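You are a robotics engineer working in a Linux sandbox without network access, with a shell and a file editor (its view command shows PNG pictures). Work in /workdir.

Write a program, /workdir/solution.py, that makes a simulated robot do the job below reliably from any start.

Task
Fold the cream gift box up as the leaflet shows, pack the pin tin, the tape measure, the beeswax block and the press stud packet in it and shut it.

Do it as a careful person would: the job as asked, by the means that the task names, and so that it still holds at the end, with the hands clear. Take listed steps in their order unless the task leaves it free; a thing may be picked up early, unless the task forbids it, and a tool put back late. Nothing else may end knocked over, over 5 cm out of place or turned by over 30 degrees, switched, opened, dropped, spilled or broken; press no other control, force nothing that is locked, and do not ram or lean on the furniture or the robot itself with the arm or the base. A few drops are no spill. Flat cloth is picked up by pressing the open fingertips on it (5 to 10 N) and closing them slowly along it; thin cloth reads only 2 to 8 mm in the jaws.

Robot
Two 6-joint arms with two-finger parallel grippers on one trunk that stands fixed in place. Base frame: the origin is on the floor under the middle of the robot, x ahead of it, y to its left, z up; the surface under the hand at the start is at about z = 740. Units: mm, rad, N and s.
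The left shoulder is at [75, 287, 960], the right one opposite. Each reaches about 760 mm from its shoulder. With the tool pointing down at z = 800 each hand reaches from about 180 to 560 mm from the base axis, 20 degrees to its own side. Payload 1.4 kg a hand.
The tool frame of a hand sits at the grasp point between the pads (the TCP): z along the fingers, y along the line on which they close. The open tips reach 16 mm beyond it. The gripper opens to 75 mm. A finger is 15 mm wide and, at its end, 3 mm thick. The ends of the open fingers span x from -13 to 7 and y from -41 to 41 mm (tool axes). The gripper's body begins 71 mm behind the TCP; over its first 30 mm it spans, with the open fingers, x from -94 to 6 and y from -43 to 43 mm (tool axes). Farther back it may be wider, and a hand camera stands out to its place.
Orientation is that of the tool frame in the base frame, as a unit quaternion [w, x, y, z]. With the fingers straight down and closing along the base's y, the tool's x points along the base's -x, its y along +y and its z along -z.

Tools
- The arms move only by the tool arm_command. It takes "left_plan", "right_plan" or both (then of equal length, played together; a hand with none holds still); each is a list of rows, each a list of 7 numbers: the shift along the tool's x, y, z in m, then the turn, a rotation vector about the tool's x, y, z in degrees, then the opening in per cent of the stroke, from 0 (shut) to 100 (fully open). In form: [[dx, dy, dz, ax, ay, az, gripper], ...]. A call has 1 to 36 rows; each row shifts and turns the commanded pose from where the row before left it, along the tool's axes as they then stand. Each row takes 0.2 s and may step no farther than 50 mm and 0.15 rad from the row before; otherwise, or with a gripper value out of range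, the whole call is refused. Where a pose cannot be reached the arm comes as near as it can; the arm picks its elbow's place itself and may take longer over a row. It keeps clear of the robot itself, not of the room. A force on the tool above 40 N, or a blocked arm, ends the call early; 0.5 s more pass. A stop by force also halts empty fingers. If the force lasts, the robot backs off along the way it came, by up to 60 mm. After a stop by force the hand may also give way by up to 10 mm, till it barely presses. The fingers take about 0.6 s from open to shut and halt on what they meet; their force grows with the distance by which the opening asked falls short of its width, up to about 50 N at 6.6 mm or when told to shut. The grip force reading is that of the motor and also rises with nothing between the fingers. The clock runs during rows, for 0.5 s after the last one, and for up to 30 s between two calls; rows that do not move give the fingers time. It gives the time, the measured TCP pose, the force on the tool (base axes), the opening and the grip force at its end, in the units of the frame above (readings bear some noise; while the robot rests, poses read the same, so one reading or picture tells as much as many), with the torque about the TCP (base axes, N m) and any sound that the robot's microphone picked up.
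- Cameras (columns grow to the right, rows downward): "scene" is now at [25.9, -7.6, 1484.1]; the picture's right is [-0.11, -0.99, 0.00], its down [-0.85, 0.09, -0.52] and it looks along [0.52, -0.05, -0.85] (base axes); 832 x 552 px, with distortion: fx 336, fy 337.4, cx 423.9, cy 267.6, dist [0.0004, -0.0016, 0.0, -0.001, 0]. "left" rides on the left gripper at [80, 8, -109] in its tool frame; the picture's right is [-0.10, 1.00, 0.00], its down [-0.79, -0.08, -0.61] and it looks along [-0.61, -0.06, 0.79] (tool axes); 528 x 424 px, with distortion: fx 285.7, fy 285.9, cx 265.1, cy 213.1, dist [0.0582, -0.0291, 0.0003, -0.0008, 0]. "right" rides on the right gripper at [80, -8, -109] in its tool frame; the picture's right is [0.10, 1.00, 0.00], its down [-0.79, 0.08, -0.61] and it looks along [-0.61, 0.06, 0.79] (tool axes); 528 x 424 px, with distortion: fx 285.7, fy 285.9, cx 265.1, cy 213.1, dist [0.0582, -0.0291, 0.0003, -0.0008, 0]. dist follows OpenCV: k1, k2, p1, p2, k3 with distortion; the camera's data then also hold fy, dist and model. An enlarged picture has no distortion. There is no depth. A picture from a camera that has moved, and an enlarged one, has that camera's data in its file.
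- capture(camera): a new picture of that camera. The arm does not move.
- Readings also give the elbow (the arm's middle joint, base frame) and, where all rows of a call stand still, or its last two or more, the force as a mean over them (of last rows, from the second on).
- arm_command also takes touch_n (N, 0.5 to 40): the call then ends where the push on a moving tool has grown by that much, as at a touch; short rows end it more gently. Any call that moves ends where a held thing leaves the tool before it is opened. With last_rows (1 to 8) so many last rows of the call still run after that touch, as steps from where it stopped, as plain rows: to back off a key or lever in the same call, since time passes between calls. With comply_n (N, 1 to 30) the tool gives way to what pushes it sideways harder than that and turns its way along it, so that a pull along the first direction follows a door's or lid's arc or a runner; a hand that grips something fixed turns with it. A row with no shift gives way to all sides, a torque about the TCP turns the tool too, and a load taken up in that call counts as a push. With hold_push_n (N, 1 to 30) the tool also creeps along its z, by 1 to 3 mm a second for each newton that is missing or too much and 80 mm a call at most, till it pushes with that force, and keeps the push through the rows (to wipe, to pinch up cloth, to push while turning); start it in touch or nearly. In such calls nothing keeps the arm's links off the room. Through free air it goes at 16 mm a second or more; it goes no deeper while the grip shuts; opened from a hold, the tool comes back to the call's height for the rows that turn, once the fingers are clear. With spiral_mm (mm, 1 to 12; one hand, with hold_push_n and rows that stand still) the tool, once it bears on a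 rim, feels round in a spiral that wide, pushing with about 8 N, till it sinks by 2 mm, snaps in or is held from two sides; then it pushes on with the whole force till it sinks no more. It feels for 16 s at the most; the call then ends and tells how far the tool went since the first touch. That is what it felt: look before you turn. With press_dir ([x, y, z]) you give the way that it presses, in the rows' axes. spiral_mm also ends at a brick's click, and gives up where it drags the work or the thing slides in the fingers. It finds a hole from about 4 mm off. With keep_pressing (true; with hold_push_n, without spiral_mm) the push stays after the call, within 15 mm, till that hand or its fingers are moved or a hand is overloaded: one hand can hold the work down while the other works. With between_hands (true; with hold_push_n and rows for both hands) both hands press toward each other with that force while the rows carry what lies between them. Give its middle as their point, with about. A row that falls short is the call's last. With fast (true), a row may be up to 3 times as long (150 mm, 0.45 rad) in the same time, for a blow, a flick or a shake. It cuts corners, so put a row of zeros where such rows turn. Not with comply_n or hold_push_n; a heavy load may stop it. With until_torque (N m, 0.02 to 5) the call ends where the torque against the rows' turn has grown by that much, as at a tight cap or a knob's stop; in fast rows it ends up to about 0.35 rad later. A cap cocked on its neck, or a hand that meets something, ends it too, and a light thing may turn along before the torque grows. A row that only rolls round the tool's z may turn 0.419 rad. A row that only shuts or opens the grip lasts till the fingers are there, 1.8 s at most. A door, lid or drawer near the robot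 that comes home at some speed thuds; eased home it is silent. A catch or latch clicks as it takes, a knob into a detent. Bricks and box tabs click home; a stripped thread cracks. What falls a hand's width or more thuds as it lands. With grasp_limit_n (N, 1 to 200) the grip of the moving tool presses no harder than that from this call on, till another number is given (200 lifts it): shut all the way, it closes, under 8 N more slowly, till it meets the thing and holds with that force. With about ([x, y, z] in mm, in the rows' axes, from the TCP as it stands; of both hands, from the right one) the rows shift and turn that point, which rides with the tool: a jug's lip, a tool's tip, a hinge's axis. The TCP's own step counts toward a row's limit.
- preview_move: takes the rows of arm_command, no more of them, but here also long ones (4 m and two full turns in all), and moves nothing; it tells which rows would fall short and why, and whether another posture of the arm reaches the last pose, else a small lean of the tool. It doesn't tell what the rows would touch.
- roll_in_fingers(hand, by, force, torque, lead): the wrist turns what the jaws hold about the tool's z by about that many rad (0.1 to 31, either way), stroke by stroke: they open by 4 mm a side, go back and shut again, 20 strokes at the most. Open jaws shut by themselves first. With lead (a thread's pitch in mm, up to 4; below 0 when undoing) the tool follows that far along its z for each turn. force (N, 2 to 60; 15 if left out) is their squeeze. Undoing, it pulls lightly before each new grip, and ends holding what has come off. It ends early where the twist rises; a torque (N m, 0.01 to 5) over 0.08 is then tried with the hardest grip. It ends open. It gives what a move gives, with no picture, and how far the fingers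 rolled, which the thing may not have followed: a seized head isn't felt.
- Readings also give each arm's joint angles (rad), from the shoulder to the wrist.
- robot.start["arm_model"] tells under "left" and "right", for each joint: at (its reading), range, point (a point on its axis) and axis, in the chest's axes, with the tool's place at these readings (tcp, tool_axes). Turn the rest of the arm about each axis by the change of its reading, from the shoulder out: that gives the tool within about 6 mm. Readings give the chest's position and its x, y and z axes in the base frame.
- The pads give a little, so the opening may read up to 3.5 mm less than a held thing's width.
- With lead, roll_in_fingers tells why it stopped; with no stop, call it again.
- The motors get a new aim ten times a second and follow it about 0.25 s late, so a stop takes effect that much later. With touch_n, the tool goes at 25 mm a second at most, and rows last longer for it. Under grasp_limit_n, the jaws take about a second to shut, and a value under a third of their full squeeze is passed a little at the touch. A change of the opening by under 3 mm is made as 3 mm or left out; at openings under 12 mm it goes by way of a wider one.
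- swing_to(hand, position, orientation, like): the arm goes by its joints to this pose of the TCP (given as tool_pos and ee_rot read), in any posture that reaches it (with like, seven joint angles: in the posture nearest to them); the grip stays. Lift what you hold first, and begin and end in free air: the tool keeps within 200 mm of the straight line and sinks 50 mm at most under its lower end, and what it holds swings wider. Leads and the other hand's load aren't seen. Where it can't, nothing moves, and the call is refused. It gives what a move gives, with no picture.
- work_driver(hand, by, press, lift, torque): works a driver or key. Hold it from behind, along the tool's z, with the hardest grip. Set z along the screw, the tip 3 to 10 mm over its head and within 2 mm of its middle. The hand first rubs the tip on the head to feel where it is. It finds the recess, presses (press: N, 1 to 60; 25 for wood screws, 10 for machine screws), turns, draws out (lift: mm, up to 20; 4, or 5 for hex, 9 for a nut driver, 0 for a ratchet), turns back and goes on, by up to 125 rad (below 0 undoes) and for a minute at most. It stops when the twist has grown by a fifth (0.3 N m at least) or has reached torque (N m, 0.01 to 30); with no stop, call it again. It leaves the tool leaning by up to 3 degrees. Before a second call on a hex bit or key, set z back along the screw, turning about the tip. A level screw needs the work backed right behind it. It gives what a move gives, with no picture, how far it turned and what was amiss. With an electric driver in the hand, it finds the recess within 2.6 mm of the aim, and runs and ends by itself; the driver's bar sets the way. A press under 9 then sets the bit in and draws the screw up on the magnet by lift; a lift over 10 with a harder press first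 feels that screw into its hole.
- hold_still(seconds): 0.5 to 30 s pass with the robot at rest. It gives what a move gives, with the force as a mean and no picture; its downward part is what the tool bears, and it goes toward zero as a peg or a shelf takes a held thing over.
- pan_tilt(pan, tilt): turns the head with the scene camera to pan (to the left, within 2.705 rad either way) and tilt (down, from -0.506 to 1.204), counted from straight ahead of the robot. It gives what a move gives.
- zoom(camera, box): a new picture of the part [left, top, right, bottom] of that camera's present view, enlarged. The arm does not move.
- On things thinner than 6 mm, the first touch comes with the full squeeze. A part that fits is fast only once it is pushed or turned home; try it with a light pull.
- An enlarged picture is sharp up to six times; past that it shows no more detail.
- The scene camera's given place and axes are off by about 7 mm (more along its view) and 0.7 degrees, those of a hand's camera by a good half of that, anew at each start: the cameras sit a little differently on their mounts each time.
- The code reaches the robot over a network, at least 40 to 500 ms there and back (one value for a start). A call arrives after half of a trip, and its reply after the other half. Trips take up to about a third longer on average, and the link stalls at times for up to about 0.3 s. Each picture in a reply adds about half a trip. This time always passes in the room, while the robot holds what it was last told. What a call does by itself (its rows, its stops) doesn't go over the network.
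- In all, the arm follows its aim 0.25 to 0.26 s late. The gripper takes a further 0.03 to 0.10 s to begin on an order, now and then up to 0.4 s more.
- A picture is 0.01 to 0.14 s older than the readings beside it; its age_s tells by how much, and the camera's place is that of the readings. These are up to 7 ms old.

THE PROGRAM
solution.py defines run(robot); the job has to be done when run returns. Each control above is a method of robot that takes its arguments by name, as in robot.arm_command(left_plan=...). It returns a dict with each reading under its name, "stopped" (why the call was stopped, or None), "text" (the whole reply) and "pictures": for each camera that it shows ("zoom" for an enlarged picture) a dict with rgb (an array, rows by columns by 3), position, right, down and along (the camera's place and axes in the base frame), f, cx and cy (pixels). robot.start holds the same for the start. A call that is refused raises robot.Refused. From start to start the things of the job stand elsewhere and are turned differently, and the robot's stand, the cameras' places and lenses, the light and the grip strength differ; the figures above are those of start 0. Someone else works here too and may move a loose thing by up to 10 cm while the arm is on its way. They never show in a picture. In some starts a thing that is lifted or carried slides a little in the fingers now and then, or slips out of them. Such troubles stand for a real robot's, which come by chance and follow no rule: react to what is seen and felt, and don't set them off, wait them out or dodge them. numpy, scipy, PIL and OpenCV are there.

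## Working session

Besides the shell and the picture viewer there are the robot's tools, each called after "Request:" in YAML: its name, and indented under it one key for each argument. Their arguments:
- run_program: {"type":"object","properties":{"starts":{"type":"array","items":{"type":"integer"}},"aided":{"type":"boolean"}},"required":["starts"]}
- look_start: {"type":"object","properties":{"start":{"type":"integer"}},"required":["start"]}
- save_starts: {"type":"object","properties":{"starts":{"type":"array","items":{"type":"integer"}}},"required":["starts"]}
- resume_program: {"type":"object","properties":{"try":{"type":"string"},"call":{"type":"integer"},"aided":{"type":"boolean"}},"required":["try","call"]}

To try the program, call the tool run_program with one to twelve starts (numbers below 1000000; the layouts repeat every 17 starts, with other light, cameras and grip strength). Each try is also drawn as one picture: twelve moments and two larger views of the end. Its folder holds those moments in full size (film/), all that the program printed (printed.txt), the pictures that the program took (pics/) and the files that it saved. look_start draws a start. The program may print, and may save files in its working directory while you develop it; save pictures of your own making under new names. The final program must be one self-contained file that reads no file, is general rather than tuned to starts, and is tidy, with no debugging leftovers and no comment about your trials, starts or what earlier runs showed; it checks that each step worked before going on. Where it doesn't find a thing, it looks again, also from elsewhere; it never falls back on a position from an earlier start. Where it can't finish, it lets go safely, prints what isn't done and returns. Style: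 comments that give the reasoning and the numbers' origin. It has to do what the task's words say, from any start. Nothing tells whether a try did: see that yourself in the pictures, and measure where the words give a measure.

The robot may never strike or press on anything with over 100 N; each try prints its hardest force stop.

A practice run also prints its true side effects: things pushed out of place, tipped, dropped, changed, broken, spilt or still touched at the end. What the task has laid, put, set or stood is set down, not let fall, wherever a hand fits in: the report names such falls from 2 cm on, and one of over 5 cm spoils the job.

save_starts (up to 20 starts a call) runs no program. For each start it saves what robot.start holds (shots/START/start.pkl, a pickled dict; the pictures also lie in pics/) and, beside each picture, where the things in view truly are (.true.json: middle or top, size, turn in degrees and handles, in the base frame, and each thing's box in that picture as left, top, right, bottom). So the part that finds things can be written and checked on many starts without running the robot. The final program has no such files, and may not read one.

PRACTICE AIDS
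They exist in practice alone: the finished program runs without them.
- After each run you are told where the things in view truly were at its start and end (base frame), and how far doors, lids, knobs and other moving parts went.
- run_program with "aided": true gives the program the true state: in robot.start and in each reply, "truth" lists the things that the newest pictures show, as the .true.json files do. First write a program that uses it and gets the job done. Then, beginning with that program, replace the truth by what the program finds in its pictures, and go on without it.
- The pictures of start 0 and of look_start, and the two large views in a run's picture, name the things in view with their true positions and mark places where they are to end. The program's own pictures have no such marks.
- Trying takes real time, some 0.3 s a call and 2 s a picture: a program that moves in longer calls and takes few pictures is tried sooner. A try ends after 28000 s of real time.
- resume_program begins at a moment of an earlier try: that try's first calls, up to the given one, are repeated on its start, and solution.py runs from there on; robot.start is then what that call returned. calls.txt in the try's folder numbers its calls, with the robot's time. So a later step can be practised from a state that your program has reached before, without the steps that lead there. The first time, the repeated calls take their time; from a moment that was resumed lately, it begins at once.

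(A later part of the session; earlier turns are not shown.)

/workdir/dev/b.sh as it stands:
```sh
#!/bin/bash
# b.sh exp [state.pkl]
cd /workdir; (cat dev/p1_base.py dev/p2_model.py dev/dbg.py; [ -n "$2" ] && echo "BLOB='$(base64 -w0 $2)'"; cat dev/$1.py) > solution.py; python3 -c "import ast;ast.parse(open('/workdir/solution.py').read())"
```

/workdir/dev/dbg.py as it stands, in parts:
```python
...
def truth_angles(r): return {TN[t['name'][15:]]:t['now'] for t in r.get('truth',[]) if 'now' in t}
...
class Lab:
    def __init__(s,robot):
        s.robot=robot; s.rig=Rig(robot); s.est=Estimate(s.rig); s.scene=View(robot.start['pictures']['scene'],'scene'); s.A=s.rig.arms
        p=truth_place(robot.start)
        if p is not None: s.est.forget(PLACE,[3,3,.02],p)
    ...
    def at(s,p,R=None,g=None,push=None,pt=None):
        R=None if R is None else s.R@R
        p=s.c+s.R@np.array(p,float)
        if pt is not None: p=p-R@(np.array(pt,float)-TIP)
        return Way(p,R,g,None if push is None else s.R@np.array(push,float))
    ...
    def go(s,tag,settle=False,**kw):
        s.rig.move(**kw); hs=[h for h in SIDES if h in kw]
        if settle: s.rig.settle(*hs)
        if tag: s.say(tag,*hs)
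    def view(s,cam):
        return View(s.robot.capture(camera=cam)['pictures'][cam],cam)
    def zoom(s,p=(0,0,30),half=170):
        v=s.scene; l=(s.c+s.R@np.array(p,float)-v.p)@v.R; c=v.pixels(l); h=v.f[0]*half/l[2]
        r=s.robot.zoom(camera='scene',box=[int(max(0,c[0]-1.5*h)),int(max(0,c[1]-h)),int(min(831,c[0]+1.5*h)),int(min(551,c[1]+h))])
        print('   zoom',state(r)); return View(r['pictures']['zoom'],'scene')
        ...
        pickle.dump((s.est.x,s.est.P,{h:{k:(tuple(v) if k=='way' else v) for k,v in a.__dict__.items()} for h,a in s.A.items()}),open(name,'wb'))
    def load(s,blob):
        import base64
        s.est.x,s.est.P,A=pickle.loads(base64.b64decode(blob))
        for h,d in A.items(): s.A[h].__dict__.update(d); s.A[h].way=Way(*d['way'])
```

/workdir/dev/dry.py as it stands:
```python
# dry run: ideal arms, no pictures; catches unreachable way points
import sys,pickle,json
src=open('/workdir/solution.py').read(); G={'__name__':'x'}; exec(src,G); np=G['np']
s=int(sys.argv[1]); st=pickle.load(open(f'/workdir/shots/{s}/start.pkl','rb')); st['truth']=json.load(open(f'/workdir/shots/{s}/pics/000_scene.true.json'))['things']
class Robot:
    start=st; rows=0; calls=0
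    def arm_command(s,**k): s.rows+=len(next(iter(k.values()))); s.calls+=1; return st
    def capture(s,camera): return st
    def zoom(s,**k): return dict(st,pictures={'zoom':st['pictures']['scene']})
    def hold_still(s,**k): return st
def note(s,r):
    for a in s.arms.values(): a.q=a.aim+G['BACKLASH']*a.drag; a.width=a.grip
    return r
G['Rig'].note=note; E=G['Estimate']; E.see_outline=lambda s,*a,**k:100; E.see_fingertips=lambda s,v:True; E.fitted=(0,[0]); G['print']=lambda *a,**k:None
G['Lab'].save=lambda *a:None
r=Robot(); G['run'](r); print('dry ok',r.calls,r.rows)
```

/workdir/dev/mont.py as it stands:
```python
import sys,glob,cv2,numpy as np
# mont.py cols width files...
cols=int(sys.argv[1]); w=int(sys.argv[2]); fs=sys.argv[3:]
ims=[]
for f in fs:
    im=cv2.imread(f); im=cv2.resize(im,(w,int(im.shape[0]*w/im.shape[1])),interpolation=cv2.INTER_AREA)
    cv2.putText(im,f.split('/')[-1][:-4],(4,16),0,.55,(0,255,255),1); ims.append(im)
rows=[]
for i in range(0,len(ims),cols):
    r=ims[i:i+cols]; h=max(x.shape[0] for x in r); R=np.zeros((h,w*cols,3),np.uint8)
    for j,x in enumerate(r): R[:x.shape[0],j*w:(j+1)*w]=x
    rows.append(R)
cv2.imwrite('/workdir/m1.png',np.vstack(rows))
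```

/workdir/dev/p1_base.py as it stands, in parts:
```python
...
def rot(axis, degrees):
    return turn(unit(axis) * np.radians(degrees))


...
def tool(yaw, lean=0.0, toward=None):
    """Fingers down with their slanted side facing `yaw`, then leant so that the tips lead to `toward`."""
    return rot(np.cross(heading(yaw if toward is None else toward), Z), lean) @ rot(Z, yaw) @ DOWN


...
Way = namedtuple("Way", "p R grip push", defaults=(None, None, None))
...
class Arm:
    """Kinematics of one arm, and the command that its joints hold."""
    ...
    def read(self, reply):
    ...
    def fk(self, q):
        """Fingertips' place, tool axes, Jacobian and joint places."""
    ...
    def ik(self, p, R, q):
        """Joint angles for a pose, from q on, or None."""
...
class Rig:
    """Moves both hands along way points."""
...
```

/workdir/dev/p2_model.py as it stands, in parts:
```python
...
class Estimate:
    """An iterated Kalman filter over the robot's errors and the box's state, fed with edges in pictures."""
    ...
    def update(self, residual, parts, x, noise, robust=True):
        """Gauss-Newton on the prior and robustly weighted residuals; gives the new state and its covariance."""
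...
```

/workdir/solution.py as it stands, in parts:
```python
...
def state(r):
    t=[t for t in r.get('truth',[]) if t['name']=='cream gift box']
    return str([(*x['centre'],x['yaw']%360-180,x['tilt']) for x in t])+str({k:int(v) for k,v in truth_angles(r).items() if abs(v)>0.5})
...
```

```bash
cd /workdir; python3 - <<'EOF'
exec(open('/workdir/dev/p1_base.py').read())
import pickle
st=pickle.load(open('shots/0/start.pkl','rb')); a=Arm(st,'right')
for dy in (0,90):
  print('roll',dy)
  for z in (742,800,870,940):
    o=[]
    for lean in (-15,0,15,30,45,60,80):
        ok=[]
        for r in range(100,800,10):
            q=a.ik(np.array([60+r,-300,z]),tool(dy,lean,0),np.array([0,.6,1.5,1.2-np.radians(lean),1.57,0]))
            if q is not None and np.all(q>a.limits[:,0]+.03) and np.all(q<a.limits[:,1]-.03) and q[2]>0.45: ok.append(r)
        o.append(f'{lean}:{min(ok)}-{max(ok)}' if ok else f'{lean}:-')
    print(z,o)
print(a.limits)
for q3 in (0.035,.2,.45,.8): 
    P=a.fk(np.array([0,.6,q3,1,1.57,0]))[3]; print(q3,np.linalg.norm(P[3]-P[1]))
EOF
```

```text
roll 0
742 ['-15:100-420', '0:100-480', '15:130-550', '30:200-620', '45:270-680', '60:350-730', '80:540-760']
800 ['-15:100-400', '0:100-480', '15:100-540', '30:150-610', '45:250-680', '60:320-730', '80:500-770']
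870 ['-15:100-360', '0:100-450', '15:100-520', '30:100-590', '45:140-660', '60:280-720', '80:390-770']
940 ['-15:100-270', '0:100-400', '15:100-490', '30:100-570', '45:100-640', '60:180-710', '80:330-770']
roll 90
742 ['-15:100-460', '0:100-530', '15:170-590', '30:240-650', '45:280-710', '60:110-740', '80:100-750']
800 ['-15:100-440', '0:100-520', '15:100-590', '30:210-650', '45:290-710', '60:120-750', '80:100-770']
870 ['-15:100-390', '0:100-500', '15:100-570', '30:100-640', '45:100-700', '60:100-750', '80:140-780']
940 ['-15:110-290', '0:100-440', '15:100-540', '30:110-610', '45:130-680', '60:160-740', '80:110-780']
[[-2.58309  3.01942]
 [-1.53589  2.05949]
 [ 0.03491  3.05433]
 [-1.53589  1.53589]
 [ 0.03491  3.10669]
 [-2.05949  2.05949]]
0.035 513.5316491909588
0.2 516.1494412694782
0.45 513.4303039276546
0.8 496.20409284910517
```

```bash
cd /workdir
python3 dev/dry.py 11 2>&1 | tail -1
```

```text
dry ok 35 261
```

Request:
run_program:
  starts: [11]
  aided: true

```text
start 11: the program ran to its end; ended at 110 s after 58 calls; force stops 0; side effects: kit box is still touched; picture: runs/009_start11/film.png
truly, at the start (base frame, mm): cream gift box middle [472.0, -11.0, 741.0], turned -164.0 degrees; pin tin middle [345.0, 363.0, 749.0], turned -165.0 degrees; cream gift box inside top [472.0, -12.0, 742.0], turned -164.0 degrees; tape measure middle [533.0, 329.0, 750.0], turned -32.0 degrees; beeswax block middle [611.0, 355.0, 749.0], turned 113.0 degrees; press stud packet middle [615.0, 272.0, 749.0], turned -83.0 degrees; cream gift box right side middle [353.0, -45.0, 741.0], turned to 0.0 degrees (shut 90.0, open 0.0); cream gift box right front ear middle [323.0, 57.0, 741.0], turned to -0.0 degrees (shut 90.0, open 0.0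); cream gift box right back ear middle [383.0, -148.0, 741.0], turned to 0.0 degrees (shut 90.0, open 0.0); cream gift box front wall middle [442.0, 92.0, 741.0], turned to -0.0 degrees (shut 90.0, open 0.0); cream gift box wall top middle [433.0, 121.0, 741.0], turned to -0.0 degrees (shut 90.0, open 0.0); cream gift box inner wall middle [425.0, 149.0, 741.0], turned to -0.0 degrees (shut 90.0, open 0.0); cream gift box back wall middle [502.0, -114.0, 741.0], turned to -0.0 degrees (shut 90.0, open 0.0); cream gift box right lid wing middle [423.0, -249.0, 741.0], turned to 0.0 degrees (shut 90.0, open 0.0); cream gift box lid middle [531.0, -213.0, 741.0], turned to 0.0 degrees (shut 90.0, open 0.0); cream gift box left side middle [590.0, 24.0, 741.0], turned to 0.0 degrees (shut 90.0, open 0.0)
truly, at the end (base frame, mm): cream gift box middle [473.0, -11.0, 741.0], turned -164.0 degrees; pin tin middle [345.0, 363.0, 749.0], turned -165.0 degrees; cream gift box inside top [473.0, -13.0, 742.0], turned -164.0 degrees; beeswax block middle [611.0, 355.0, 749.0], turned 113.0 degrees; press stud packet middle [615.0, 272.0, 749.0], turned -83.0 degrees; cream gift box front wall middle [443.0, 91.0, 741.0], turned to 0.0 degrees (shut 90.0, open 0.0); cream gift box wall top middle [434.0, 120.0, 741.0], turned to -0.0 degrees (shut 90.0, open 0.0); cream gift box inner wall middle [426.0, 148.0, 741.0], turned to -0.0 degrees (shut 90.0, open 0.0); cream gift box right side middle [354.0, -46.0, 741.0], turned to 0.0 degrees (shut 90.0, open 0.0); cream gift box right back ear middle [384.0, -148.0, 741.0], turned to 0.0 degrees (shut 90.0, open 0.0); cream gift box right front ear middle [325.0, 56.0, 741.0], turned to 0.0 degrees (shut 90.0, open 0.0); cream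 gift box left front ear middle [561.0, 125.0, 741.0], turned to 0.0 degrees (shut 90.0, open 0.0); cream gift box left side middle [591.0, 23.0, 741.0], turned to 0.0 degrees (shut 90.0, open 0.0); cream gift box back wall middle [503.0, -114.0, 741.0], turned to 0.0 degrees (shut 90.0, open 0.0); cream gift box right lid wing middle [423.0, -249.0, 741.0], turned to 0.0 degrees (shut 90.0, open 0.0); cream gift box left back ear middle [621.0, -79.0, 741.0], turned to 0.0 degrees (shut 90.0, open 0.0)
truly, parts that move: cream gift box right side turns from 90 (shut) to 0 (open) degrees: 0 at the start, 0 to 0 on the way, 0 at the end; cream gift box right front ear turns from 90 (shut) to 0 (open) degrees: -0 at the start, -0 to -0 on the way, 0 at the end; cream gift box right back ear turns from 90 (shut) to 0 (open) degrees: 0 at the start, 0 to 0 on the way, 0 at the end; cream gift box front wall turns from 90 (shut) to 0 (open) degrees: -0 at the start, -0 to -0 on the way, 0 at the end; cream gift box wall top turns from 90 (shut) to 0 (open) degrees: -0 at the start, -0 to -0 on the way, -0 at the end; cream gift box inner wall turns from 90 (shut) to 0 (open) degrees: -0 at the start, -0 to -0 on the way, -0 at the end; cream gift box back wall turns from 90 (shut) to 0 (open) degrees: -0 at the start, -0 to -0 on the way, 0 at the end; cream gift box right lid wing turns from 90 (shut) to 0 (open) degrees: 0 at the start, 0 to 0 on the way, 0 at the end
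4 -0.7] F[0 0 2] w0  [(472.0, -11.0, 741.0, 16.0, 0)]{}
z4 l:[ 1.4 59.7  6.8] e[ 1.4 -0.3  1.2] F[0 0 4] w0 r:[-162.5  -46.4    3.2] e[-2.5 -1.4 -0.8] F[-1 -2  5] w0  [(472.0, -11.0, 741.0, 16.0, 0)]{}
z2 l:[ 1.4 59.7  4.7] e[ 1.4 -0.3  1.1] F[0 1 3] w0 r:[-162.6  -46.2    3.1] e[-2.6 -1.2  1.1] F[ 0 -1  8] w0  [(472.0, -11.0, 741.0, 16.0, 0)]{}
z0 l:[ 1.8 59.4  4.6] e[ 1.8 -0.6  3. ] F[0 0 3] w0 r:[-162.5  -46.4    3. ] e[-2.5 -1.4  3. ] F[-3 -2 11] w0  [(472.0, -11.0, 741.0, 16.0, 0)]{}
z-2 l:[ 2.4 58.8  4.4] e[ 2.4 -1.2  4.8] F[-2  1  6] w0 r:[-162.6  -46.2    2.6] e[-2.6 -1.2  4.6] F[-6 -2 16] w0  [(472.0, -11.0, 741.0, 16.0, 0)]{}
z3 l:[ 2.3 59.3  3.5] e[ 2.3 -0.7 -0.5] F[0 1 8] w0 r:[-162.3  -46.1    2.8] e[-2.3 -1.1 -0.2] F[ 1 -1 -2] w0  [(472.0, -11.0, 741.0, 16.0, 0)]{}
f10 l:[ 1.9 59.6  2.5] e[ 1.9 -0.4 -1.5] F[ 0  1 17] w0  [(472.0, -11.0, 741.0, 16.0, 0)]{}
[ 2.4 69.9 39.3 57.1 19.7 -6.2] [-0.3 -7.4 -4.6 -1.8 -0.2 -0. ]
f15 l:[ 1.6 60.2  1.7] e[ 1.6  0.2 -2.3] F[-1  2 20] w0  [(472.0, -11.0, 741.0, 16.0, 0)]{}
[ 2.  97.3 53.2 75.2 24.3 -6.3] [-0.2 -8.6 -4.7 -1.7 -0.3  0. ]
u-155 r:[-153.9  -43.9    3.8] e[1.1 1.1 0.8] F[-5  1  4] w0  [(472.0, -11.0, 741.0, 16.0, 0)]{}
u-152 r:[-153.7  -44.3    3.7] e[-1.7  0.7  0.7] F[-6  0  5] w0  [(472.0, -11.0, 741.0, 16.0, 0)]{}
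u-149 r:[-153.4  -44.5    3.3] e[-4.4  0.5  0.3] F[-8  0  6] w0  [(472.0, -11.0, 741.0, 16.0, 0)]{}
push r:[-121.6  -46.1   22.8] e[29.4 -1.1 19.8] F[-1  2 -4] w0  [(472.0, -11.0, 741.0, 16.0, 0)]{}
arc5 r:[-125.3  -45.4   22.4] e[23.8 -0.4 14.8] F[ 0  1 -5] w0  [(472.0, -11.0, 741.0, 16.0, 0)]{}
arc10 r:[-129.9  -44.7   22.3] e[17.   0.3 10.4] F[-1  1 -5] w0  [(472.0, -11.0, 741.0, 16.0, 0)]{}
arc20 r:[-137.4  -43.8   22. ] e[4.1 1.2 2.5] F[-2  0 -4] w0  [(472.0, -11.0, 741.0, 16.0, 0)]{}
arc35 r:[-132.   -44.1   27.8] e[-0.5  0.9 -0. ] F[-1  1 -4] w0  [(472.0, -11.0, 741.0, 16.0, 0)]{}
arc50 r:[-124.9  -44.2   35.4] e[-1.3  0.8 -0.5] F[ 0  1 -4] w0  [(472.0, -11.0, 741.0, 16.0, 0)]{}
arc70 r:[-111.1  -44.2   44.4] e[-0.4  0.8  1. ] F[-7  0  2] w0  [(472.0, -11.0, 741.0, 16.0, 0)]{}
arc90 r:[-97.  -44.1  46.8] e[-1.   0.9  0.8] F[-7  0  2] w0  [(472.0, -11.0, 741.0, 16.0, 0)]{}
arc110 r:[-81.7 -44.6  45. ] e[-0.4  0.4  1.6] F[-6  0  2] w0  [(472.0, -11.0, 741.0, 16.0, 0)]{}
off r:[-157.8  -45.7   71.7] e[ 2.2 -0.7  1.7] F[ 6  0 -2] w0  [(472.0, -11.0, 741.0, 16.0, 0)]{}
   zoom [(472.0, -11.0, 741.0, 16.0, 0)]{}
[(472.0, -11.0, 741.0, 16.0, 0)]{}
[(473.0, -11.0, 741.0, 16.0, 0)]{}
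```

```bash
cd /workdir; d=runs/009_start11; head -15 $d/printed.txt | cut -c1-170; cat $d/calls.txt | sed -n 24,30p; python3 dev/mont.py 3 530 $(ls $d/pics/*.png | tail -5| head -3)
```

```text
   zoom [(472.0, -11.0, 741.0, 16.0, 0)]{}
scene 348
right True 146 0.13 [-2.5  3.5 -2.5 12.1 11.  56.8] [-0.5 -2.1 -6.5] [472.9 -10.4  16.2]
right False 129 0.08 [-2.8 -1.   5.9  9.6  7.2 56.3] [ 0.1 -2.  -6.7] [472.  -11.2  16.2]
right True 194 0.14 [-3.7  0.9  5.6  5.3  5.  53.3] [ 0.2 -1.6 -7.6] [472.2 -10.9  16.2]
right False 157 0.11 [-3.5  0.4  6.5  4.9  5.2 53.8] [ 0.2 -1.6 -7.6] [472.1 -11.   16.1]
left True 209 0.15 [ 11.8  -1.2   6.7  -5.9  30.9 -21.5] [-3.4  0.6 -0.1] [472.5 -11.1  16.1]
left False 170 0.16 [ 12.   -4.    9.8  -1.8  30.2 -21.3] [-3.4  0.   0.2] [471.9 -10.5  16.2]
left True 149 0.13 [ 14.5   2.1   1.6   2.4  35.2 -18.8] [-2.8 -0.2 -0. ] [471.8 -10.8  16.3]
left True 143 0.12 [ 13.7   5.1  -4.4   6.4  34.3 -21. ] [-3.1 -0.4 -0. ] [472.1 -10.9  16.2]
STATE 42.8
above l:[ 0.8 59.8 89.5] e[ 0.8 -0.2 -0.5] F[-5  6  0] w0 r:[-156.9  -45.    90.3] e[ 3.1 -0.   0.3] F[-5 -3  1] w0  [(472.0, -11.0, 741.0, 16.0, 0)]{}
near l:[-0.8 62.6 10. ] e[-0.8  2.6 -2. ] F[ 3 -3 -3] w0 r:[-162.8  -46.6   10.8] e[-2.8 -1.6 -1.2] F[ 5  0 -5] w0  [(472.0, -11.0, 741.0, 16.0, 0)]{}
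z8 l:[ 1.2 60.1 10.9] e[1.2 0.1 1.3] F[0 2 3] w0 r:[-162.6  -46.4    7.4] e[-2.6 -1.4 -0.6] F[ 1 -1  4] w0  [(472.0, -11.0, 741.0, 16.0, 0)]{}
z6 l:[ 1.  60.3  7.8] e[1.  0.3 0.2] F[0 1 3] w0 r:[-162.1  -46.4    5.3] e[-2.1 -1.4 -0.7] F[0 0 2] w0  [(472.0, -11.0, 741.0, 16.0, 0)]{}
24 42.8 s arm_command
25 48.0 s arm_command
26 50.0 s arm_command
27 51.1 s arm_command
28 52.2 s arm_command
29 53.1 s arm_command
30 54.3 s arm_command
```

View /workdir/m1.png

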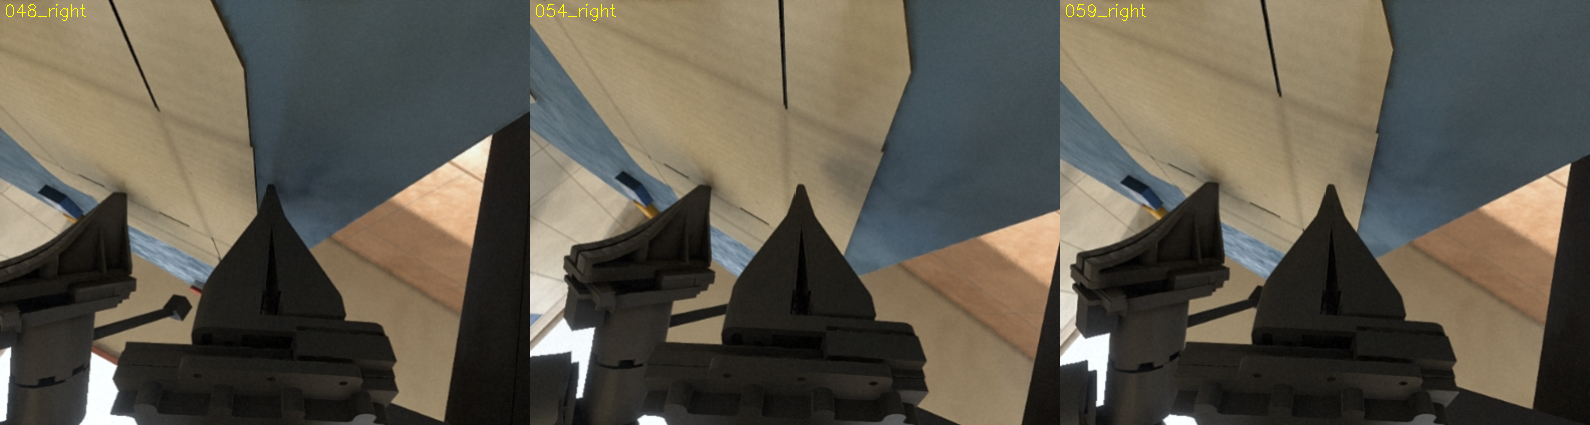

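```bash
cd /workdir
python3 - <<'EOF'
s=open('/workdir/dev/dbg.py').read()
s=s.replace("""    def __init__(s,robot):
        s.robot=robot;""","""    def __init__(s,robot,blob=None):
        if blob:
            import base64
            x,P,A,*sc=pickle.loads(base64.b64decode(blob)); s.robot=robot; s.rig=Rig.__new__(Rig); s.rig.robot=robot; s.rig.reply=robot.start; s.A=s.rig.arms={}
            for h,d in A.items(): s.A[h]=Arm.__new__(Arm); s.A[h].__dict__.update(d); s.A[h].way=Way(*d['way'])
            s.est=Estimate(s.rig); s.est.x,s.est.P=x,P; s.scene=s.view('scene'); return
        s.robot=robot;""")
s=s[:s.index("    def load(s,blob)")]
open('/workdir/dev/dbg.py','w').write(s)
s=open('/workdir/dev/dry.py').read()
s=s.replace("st['truth']=","st['truth']=")
open('/workdir/dev/dry.py','w').write(s)
EOF
cat > dev/e5.py <<'EOF'
def run(robot):
    L=Lab(robot,BLOB); at=L.at
    RL=tool(-60,35)
    L.go('',left=[at([0,60,90],RL,0)],right=[at([-165,-45,90],tool(90,20),0)])
    L.go('',left=[at([0,60,12],RL,0)],speed=15)
    L.go('hold',left=[at([0,60,4],push=[0,0,-10])],speed=3)
    for name,RR,g,pt in (('outer',tool(90,20),0,(7,3,16)),('pad',tool(90,20),40,(7,-20,16)),('padflat',tool(90,0),40,(0,-20,16)),('outerflat',tool(90,0),0,(0,3,16))):
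        if (RR@Y)[0]<0: pt=(pt[0],-pt[1],pt[2])
        if g: RR=rot(Y,1.0*0)@rot(Y,-3)@RR
        a=lambda p:at(p,RR,g,pt=pt)
        L.go('',right=[a([-160,-45,30])])
        L.go('',True,right=[a([-158,-45,8])],speed=8)
        L.go(name,right=[a([-156,-45,0])],speed=2)
        L.go('in',right=[a([-145,-45,0])],speed=2)
        for z in (4,10,20):
            L.go(f'up{z}',right=[a([-145+z*.35,-45,z])],speed=2)
        L.view('right')
        if truth_angles(L.rig.reply).get('near',0)>5: break
    else: return
    for q in (40,60,90,110):
        t=np.radians(q)
        L.go(f'arc{q}',right=[a([-96-42*np.cos(t),-45,42*np.sin(t)])],speed=4)
    L.view('right')
    L.go('off',right=[a([-170,-45,60])],speed=10); L.zoom()
    print(state(robot.hold_still(seconds=5))); print(state(robot.hold_still(seconds=20)))
EOF
dev/b.sh e5 runs/009_start11/state.pkl; python3 dev/dry.py 11 2>&1 | tail -1
```

```text
dry ok 31 178
```

Request:
resume_program:
  try: "009_start11"
  call: 24
  aided: true

```text
start 11: the program ran to its end; ended at 107 s after 45 calls; force stops 0; side effects: kit box is still touched; picture: runs/010_start11/film.png
truly, at the start (base frame, mm): cream gift box middle [472.0, -11.0, 741.0], turned -164.0 degrees; pin tin middle [345.0, 363.0, 749.0], turned -165.0 degrees; cream gift box inside top [472.0, -12.0, 742.0], turned -164.0 degrees; tape measure middle [533.0, 329.0, 750.0], turned -32.0 degrees; beeswax block middle [611.0, 355.0, 749.0], turned 113.0 degrees; press stud packet middle [615.0, 272.0, 749.0], turned -83.0 degrees; cream gift box right side middle [353.0, -45.0, 741.0], turned to 0.0 degrees (shut 90.0, open 0.0); cream gift box right front ear middle [323.0, 57.0, 741.0], turned to -0.0 degrees (shut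 90.0, open 0.0); cream gift box right back ear middle [383.0, -148.0, 741.0], turned to 0.0 degrees (shut 90.0, open 0.0); cream gift box front wall middle [442.0, 92.0, 741.0], turned to -0.0 degrees (shut 90.0, open 0.0); cream gift box wall top middle [433.0, 121.0, 741.0], turned to -0.0 degrees (shut 90.0, open 0.0); cream gift box inner wall middle [425.0, 149.0, 741.0], turned to -0.0 degrees (shut 90.0, open 0.0); cream gift box back wall middle [502.0, -114.0, 741.0], turned to -0.0 degrees (shut 90.0, open 0.0); cream gift box right lid wing middle [423.0, -249.0, 741.0], turned to 0.0 degrees (shut 90.0, open 0.0); cream gift box lid middle [531.0, -213.0, 741.0], turned to 0.0 degrees (shut 90.0, open 0.0); cream gift box left side middle [590.0, 24.0, 741.0], turned to 0.0 degrees (shut 90.0, open 0.0)
truly, at the end (base frame, mm): cream gift box middle [473.0, -11.0, 741.0], turned -164.0 degrees; pin tin middle [345.0, 363.0, 749.0], turned -165.0 degrees; cream gift box inside top [473.0, -13.0, 742.0], turned -164.0 degrees; tape measure middle [533.0, 329.0, 750.0], turned -32.0 degrees; beeswax block middle [611.0, 355.0, 749.0], turned 113.0 degrees; press stud packet middle [615.0, 272.0, 749.0], turned -83.0 degrees; cream gift box front wall middle [443.0, 92.0, 741.0], turned to 0.0 degrees (shut 90.0, open 0.0); cream gift box right side middle [354.0, -46.0, 742.0], turned to 1.2 degrees (shut 90.0, open 0.0); cream gift box wall top middle [434.0, 120.0, 741.0], turned to -0.0 degrees (shut 90.0, open 0.0); cream gift box right back ear middle [385.0, -148.0, 742.0], turned to 0.0 degrees (shut 90.0, open 0.0); cream gift box inner wall middle [426.0, 148.0, 741.0], turned to -0.0 degrees (shut 90.0, open 0.0); cream gift box right front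 ear middle [325.0, 56.0, 742.0], turned to 0.0 degrees (shut 90.0, open 0.0); cream gift box left front ear middle [561.0, 125.0, 741.0], turned to 0.0 degrees (shut 90.0, open 0.0); cream gift box left side middle [591.0, 23.0, 741.0], turned to 0.0 degrees (shut 90.0, open 0.0); cream gift box back wall middle [503.0, -114.0, 741.0], turned to -0.0 degrees (shut 90.0, open 0.0); cream gift box right lid wing middle [424.0, -249.0, 741.0], turned to 0.0 degrees (shut 90.0, open 0.0)
truly, parts that move: cream gift box right side turns from 90 (shut) to 0 (open) degrees: 0 at the start, 0 to 1.2 on the way, 1.2 at the end; cream gift box right front ear turns from 90 (shut) to 0 (open) degrees: -0 at the start, -0 to -0 on the way, 0 at the end; cream gift box right back ear turns from 90 (shut) to 0 (open) degrees: 0 at the start, 0 to 0 on the way, 0 at the end; cream gift box front wall turns from 90 (shut) to 0 (open) degrees: -0 at the start, -0 to -0 on the way, 0 at the end; cream gift box wall top turns from 90 (shut) to 0 (open) degrees: -0 at the start, -0 to -0 on the way, -0 at the end; cream gift box inner wall turns from 90 (shut) to 0 (open) degrees: -0 at the start, -0 to -0 on the way, -0 at the end; cream gift box back wall turns from 90 (shut) to 0 (open) degrees: -0 at the start, -0 to -0 on the way, -0 at the end; cream gift box right lid wing turns from 90 (shut) to 0 (open) degrees: 0 at the start, 0 to 0 on the way, 0 at the end
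hold l:[-4.  64.2  2. ] e[-4.   4.2 -2. ] F[-3  3 18] w0  [(472.0, -11.0, 741.0, 16.0, 0)]{}
outer r:[-161.9  -40.5    1.1] e[-2.9 -2.  -1.3] F[-5 -1  4] w0  [(472.0, -11.0, 741.0, 16.0, 0)]{}
in r:[-161.   -40.4    1.2] e[-13.   -2.   -1.2] F[-7 -1  5] w0  [(472.0, -11.0, 741.0, 16.0, 0)]{}
up4 r:[-154.2  -40.2    4.7] e[-7.6 -1.8 -1.7] F[ 0  0 -4] w0  [(472.0, -11.0, 741.0, 16.0, 0)]{}
up10 r:[-148.4  -38.9   10.7] e[-3.9 -0.5 -1.7] F[-1  1 -4] w0  [(472.0, -11.0, 741.0, 16.0, 0)]{}
up20 r:[-145.5  -39.4   20.8] e[-4.5 -0.9 -1.6] F[ 0  1 -4] w0  [(472.0, -11.0, 741.0, 16.0, 0)]{}
pad r:[-135.4  -37.8    4.5] e[0.8 0.7 1.1] F[-5 -1  3] w40  [(472.0, -11.0, 741.0, 16.0, 0)]{}
in r:[-128.5  -38.6    4.1] e[-3.3 -0.2  0.7] F[-7 -1  3] w40  [(472.0, -11.0, 741.0, 16.0, 0)]{}
up4 r:[-124.   -38.6    7.1] e[-0.2 -0.2 -0.3] F[-1  1 -4] w40  [(472.0, -11.0, 741.0, 16.0, 0)]{}
up10 r:[-124.3  -39.4   11.6] e[-2.6 -1.  -1.9] F[-2  1 -4] w40  [(472.0, -11.0, 741.0, 16.0, 0)]{}
up20 r:[-120.4  -39.    21.2] e[-2.2 -0.6 -2.2] F[-1  1 -4] w40  [(472.0, -11.0, 741.0, 16.0, 0)]{}
padflat r:[-137.3  -46.3    0.9] e[-1.2 -1.3 -0.2] F[-6 -1  2] w40  [(472.0, -11.0, 741.0, 16.0, 0)]{}
in r:[-131.7  -47.6    0.8] e[-6.6 -2.6 -0.2] F[-8 -1  2] w40  [(472.0, -11.0, 741.0, 16.0, 0)]{}
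up4 r:[-126.1  -46.4    5. ] e[-2.5 -1.4 -0.1] F[ 0  2 -3] w40  [(473.0, -11.0, 741.0, 16.0, 0)]{}
up10 r:[-123.2  -45.8    8.5] e[-1.7 -0.8 -2.6] F[ 0  1 -3] w40  [(473.0, -11.0, 741.0, 16.0, 0)]{}
up20 r:[-119.4  -46.    18.5] e[-1.3 -1.  -2.5] F[ 0  0 -4] w40  [(473.0, -11.0, 741.0, 16.0, 0)]{}
outerflat r:[-158.   -45.2   -0.2] e[ 1.  -0.2 -0.2] F[-6 -2  2] w0  [(473.0, -11.0, 741.0, 16.0, 0)]{}
in r:[-153.6  -45.    -0.3] e[-5.6 -0.  -0.3] F[-8 -1  2] w0  [(473.0, -11.0, 741.0, 16.0, 0)]{}
up4 r:[-153.6  -45.4    0.5] e[-7.  -0.4 -3.5] F[-2  1 -4] w0  [(473.0, -11.0, 741.0, 16.0, 0)]{'near': 0}
up10 r:[-147.2  -43.8    7.8] e[-2.7  1.2 -2.2] F[-1  0 -4] w0  [(473.0, -11.0, 741.0, 16.0, 0)]{'near': 1}
up20 r:[-143.1  -43.3   17.1] e[-2.1  1.7 -2.9] F[-2  0 -4] w0  [(473.0, -11.0, 741.0, 16.0, 0)]{'near': 1}
```

```bash
cd /workdir; cat > dev/e5.py <<'EOF'
def run(robot):
    L=Lab(robot,BLOB); at=L.at
    RL=tool(-60,35)
    L.go('',left=[at([0,60,90],RL,0)],right=[at([-165,-45,90],tool(90,20),0)])
    L.go('',left=[at([0,60,12],RL,0)],speed=15)
    L.go('hold',left=[at([0,60,4],push=[0,0,-12])],speed=3)
    for name,RR,g,pt,f in (('outerflat',tool(90,0),0,(0,3,16),7),('padflat',tool(90,0),40,(0,-20,16),7),('padflat',tool(90,0),40,(0,-20,16),11)):
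        if (RR@Y)[0]<0: pt=(pt[0],-pt[1],pt[2])
        a=lambda p,F=(0,0,0):at(p,RR,g,F,pt=pt)
        L.go('',right=[a([-160,-45,30])])
        L.go('',True,right=[a([-158,-45,8])],speed=8)
        L.go(name,right=[a([-156,-45,-.5])],speed=2)
        L.go('in',right=[a([-151,-45,-.5]),a([-151,-45,-.5],[f/2,0,0]),a([-151,-45,-.5],[f,0,0])],speed=2)
        for z in (3,6,10,20):
            L.go(f'up{z}',right=[a([-151+z*z/110,-45,z],[f,0,0])],speed=2)
        L.view('right')
        if truth_angles(L.rig.reply).get('near',0)>5: break
    else: return
    for q in (40,60,90,110):
        t=np.radians(q)
        L.go(f'arc{q}',right=[a([-96-48*np.cos(t),-45,48*np.sin(t)])],speed=4)
        if q in (60,90): L.go('back',right=[a([-96-48*np.cos(t)-25,-45,48*np.sin(t)])],speed=4)
    L.view('right')
    L.go('off',right=[a([-170,-45,60])],speed=10); L.zoom()
    print(state(robot.hold_still(seconds=5))); print(state(robot.hold_still(seconds=20)))
EOF
dev/b.sh e5 runs/009_start11/state.pkl; python3 dev/dry.py 11 2>&1 | tail -1
```

```text
dry ok 27 148
```

Request:
resume_program:
  try: "009_start11"
  call: 24
  aided: true

```text
start 11: the program ran to its end; ended at 98 s after 40 calls; force stops 0; side effects: kit box is still touched; picture: runs/011_start11/film.png
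truly, at the start (base frame, mm): cream gift box middle [472.0, -11.0, 741.0], turned -164.0 degrees; pin tin middle [345.0, 363.0, 749.0], turned -165.0 degrees; cream gift box inside top [472.0, -12.0, 742.0], turned -164.0 degrees; tape measure middle [533.0, 329.0, 750.0], turned -32.0 degrees; beeswax block middle [611.0, 355.0, 749.0], turned 113.0 degrees; press stud packet middle [615.0, 272.0, 749.0], turned -83.0 degrees; cream gift box right side middle [353.0, -45.0, 741.0], turned to 0.0 degrees (shut 90.0, open 0.0); cream gift box right front ear middle [323.0, 57.0, 741.0], turned to -0.0 degrees (shut 90.0, open 0.0); cream gift box right back ear middle [383.0, -148.0, 741.0], turned to 0.0 degrees (shut 90.0, open 0.0); cream gift box front wall middle [442.0, 92.0, 741.0], turned to -0.0 degrees (shut 90.0, open 0.0); cream gift box wall top middle [433.0, 121.0, 741.0], turned to -0.0 degrees (shut 90.0, open 0.0); cream gift box inner wall middle [425.0, 149.0, 741.0], turned to -0.0 degrees (shut 90.0, open 0.0); cream gift box back wall middle [502.0, -114.0, 741.0], turned to -0.0 degrees (shut 90.0, open 0.0); cream gift box right lid wing middle [423.0, -249.0, 741.0], turned to 0.0 degrees (shut 90.0, open 0.0); cream gift box lid middle [531.0, -213.0, 741.0], turned to 0.0 degrees (shut 90.0, open 0.0); cream gift box left side middle [590.0, 24.0, 741.0], turned to 0.0 degrees (shut 90.0, open 0.0)
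truly, at the end (base frame, mm): cream gift box middle [474.0, -11.0, 741.0], turned -163.0 degrees; pin tin middle [345.0, 363.0, 749.0], turned -165.0 degrees; cream gift box inside top [475.0, -12.0, 742.0], turned -163.0 degrees; beeswax block middle [611.0, 355.0, 749.0], turned 113.0 degrees; press stud packet middle [615.0, 272.0, 749.0], turned -83.0 degrees; cream gift box front wall middle [443.0, 91.0, 741.0], turned to 0.0 degrees (shut 90.0, open 0.0); cream gift box wall top middle [434.0, 120.0, 741.0], turned to -0.0 degrees (shut 90.0, open 0.0); cream gift box right side middle [356.0, -47.0, 741.0], turned to 0.0 degrees (shut 90.0, open 0.0); cream gift box right back ear middle [387.0, -149.0, 741.0], turned to 0.0 degrees (shut 90.0, open 0.0); cream gift box inner wall middle [426.0, 148.0, 741.0], turned to -0.0 degrees (shut 90.0, open 0.0); cream gift box back wall middle [505.0, -114.0, 741.0], turned to -0.0 degrees (shut 90.0, open 0.0); cream gift box right front ear middle [325.0, 55.0, 741.0], turned to 0.0 degrees (shut 90.0, open 0.0); cream gift box left front ear middle [561.0, 126.0, 741.0], turned to 0.0 degrees (shut 90.0, open 0.0); cream gift box left side middle [592.0, 25.0, 741.0], turned to 0.0 degrees (shut 90.0, open 0.0); cream gift box right lid wing middle [427.0, -250.0, 741.0], turned to 0.0 degrees (shut 90.0, open 0.0); cream gift box lid middle [535.0, -213.0, 741.0], turned to -0.0 degrees (shut 90.0, open 0.0)
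truly, parts that move: cream gift box right side turns from 90 (shut) to 0 (open) degrees: 0 at the start, 0 to 1.3 on the way, 0 at the end; cream gift box right front ear turns from 90 (shut) to 0 (open) degrees: -0 at the start, -0 to -0 on the way, 0 at the end; cream gift box right back ear turns from 90 (shut) to 0 (open) degrees: 0 at the start, 0 to 0 on the way, 0 at the end; cream gift box front wall turns from 90 (shut) to 0 (open) degrees: -0 at the start, -0 to -0 on the way, 0 at the end; cream gift box wall top turns from 90 (shut) to 0 (open) degrees: -0 at the start, -0 to -0 on the way, -0 at the end; cream gift box inner wall turns from 90 (shut) to 0 (open) degrees: -0 at the start, -0 to -0 on the way, -0 at the end; cream gift box back wall turns from 90 (shut) to 0 (open) degrees: -0 at the start, -0 to -0 on the way, -0 at the end; cream gift box right lid wing turns from 90 (shut) to 0 (open) degrees: 0 at the start, 0 to 0 on the way, 0 at the end
hold l:[-3.9 64.6  1.7] e[-3.9  4.6 -2.3] F[-3  2 20] w0  [(472.0, -11.0, 741.0, 16.0, 0)]{}
outerflat r:[-158.9  -44.    -0.2] e[0.1 1.  0.3] F[-6 -1  1] w0  [(472.0, -11.0, 741.0, 16.0, 0)]{}
in r:[-120.7  -42.2   14.4] e[33.3  2.8 14.9] F[-1  1 -4] w0  [(473.0, -11.0, 741.0, 17.0, 0)]{'near': 1}
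up3 r:[-122.6  -44.    16.3] e[31.3  1.  13.3] F[-1  2 -4] w0  [(473.0, -11.0, 741.0, 17.0, 0)]{'near': 1}
up6 r:[-121.8  -43.9   19.8] e[31.9  1.1 13.8] F[ 0  1 -5] w0  [(473.0, -11.0, 741.0, 17.0, 0)]{'near': 1}
up10 r:[-122.3  -44.5   23.1] e[30.8  0.5 13.1] F[ 1  2 -4] w0  [(474.0, -11.0, 741.0, 17.0, 0)]{'near': 1}
up20 r:[-121.2  -45.7   32.7] e[29.2 -0.7 12.7] F[ 0  2 -4] w0  [(474.0, -11.0, 741.0, 17.0, 0)]{'near': 1}
padflat r:[-132.5  -43.     3.4] e[3.5 2.  3.9] F[-5 -2  3] w40  [(474.0, -11.0, 741.0, 17.0, 0)]{'near': 1}
in r:[-99.4 -43.6  13.7] e[31.6  1.4 14.2] F[-1  1 -3] w40  [(474.0, -11.0, 741.0, 17.0, 0)]{'near': 1}
up3 r:[-100.   -44.8   17.7] e[30.9  0.2 14.7] F[ 0  2 -4] w40  [(474.0, -11.0, 741.0, 17.0, 0)]{'near': 1}
up6 r:[-100.3  -45.4   19.9] e[30.4 -0.4 13.9] F[ 0  1 -4] w40  [(474.0, -11.0, 741.0, 17.0, 0)]{'near': 1}
up10 r:[-100.6  -45.6   23.9] e[29.5 -0.6 13.9] F[-1  1 -3] w40  [(474.0, -11.0, 741.0, 17.0, 0)]{'near': 1}
up20 r:[-99.2 -46.6  33. ] e[28.1 -1.6 13. ] F[-2  1 -4] w40  [(474.0, -11.0, 741.0, 17.0, 0)]{'near': 1}
padflat r:[-137.7  -44.9    1.5] e[-1.7  0.1  2. ] F[-7 -2  3] w40  [(474.0, -11.0, 741.0, 17.0, 0)]{}
in r:[-83.5 -45.7  24.5] e[47.5 -0.7 25. ] F[ 0  0 -3] w40  [(474.0, -11.0, 741.0, 17.0, 0)]{}
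up3 r:[-83.6 -47.3  26.4] e[47.3 -2.3 23.4] F[-2  1 -4] w40  [(474.0, -11.0, 741.0, 17.0, 0)]{}
up6 r:[-83.1 -47.3  30.1] e[47.5 -2.3 24.1] F[ 0  1 -3] w40  [(474.0, -11.0, 741.0, 17.0, 0)]{}
up10 r:[-83.9 -47.8  33.1] e[46.2 -2.8 23.1] F[ 0  1 -4] w40  [(474.0, -11.0, 741.0, 17.0, 0)]{}
up20 r:[-82.6 -47.7  42.3] e[44.8 -2.7 22.3] F[ 0  1 -4] w40  [(474.0, -11.0, 741.0, 17.0, 0)]{}
```

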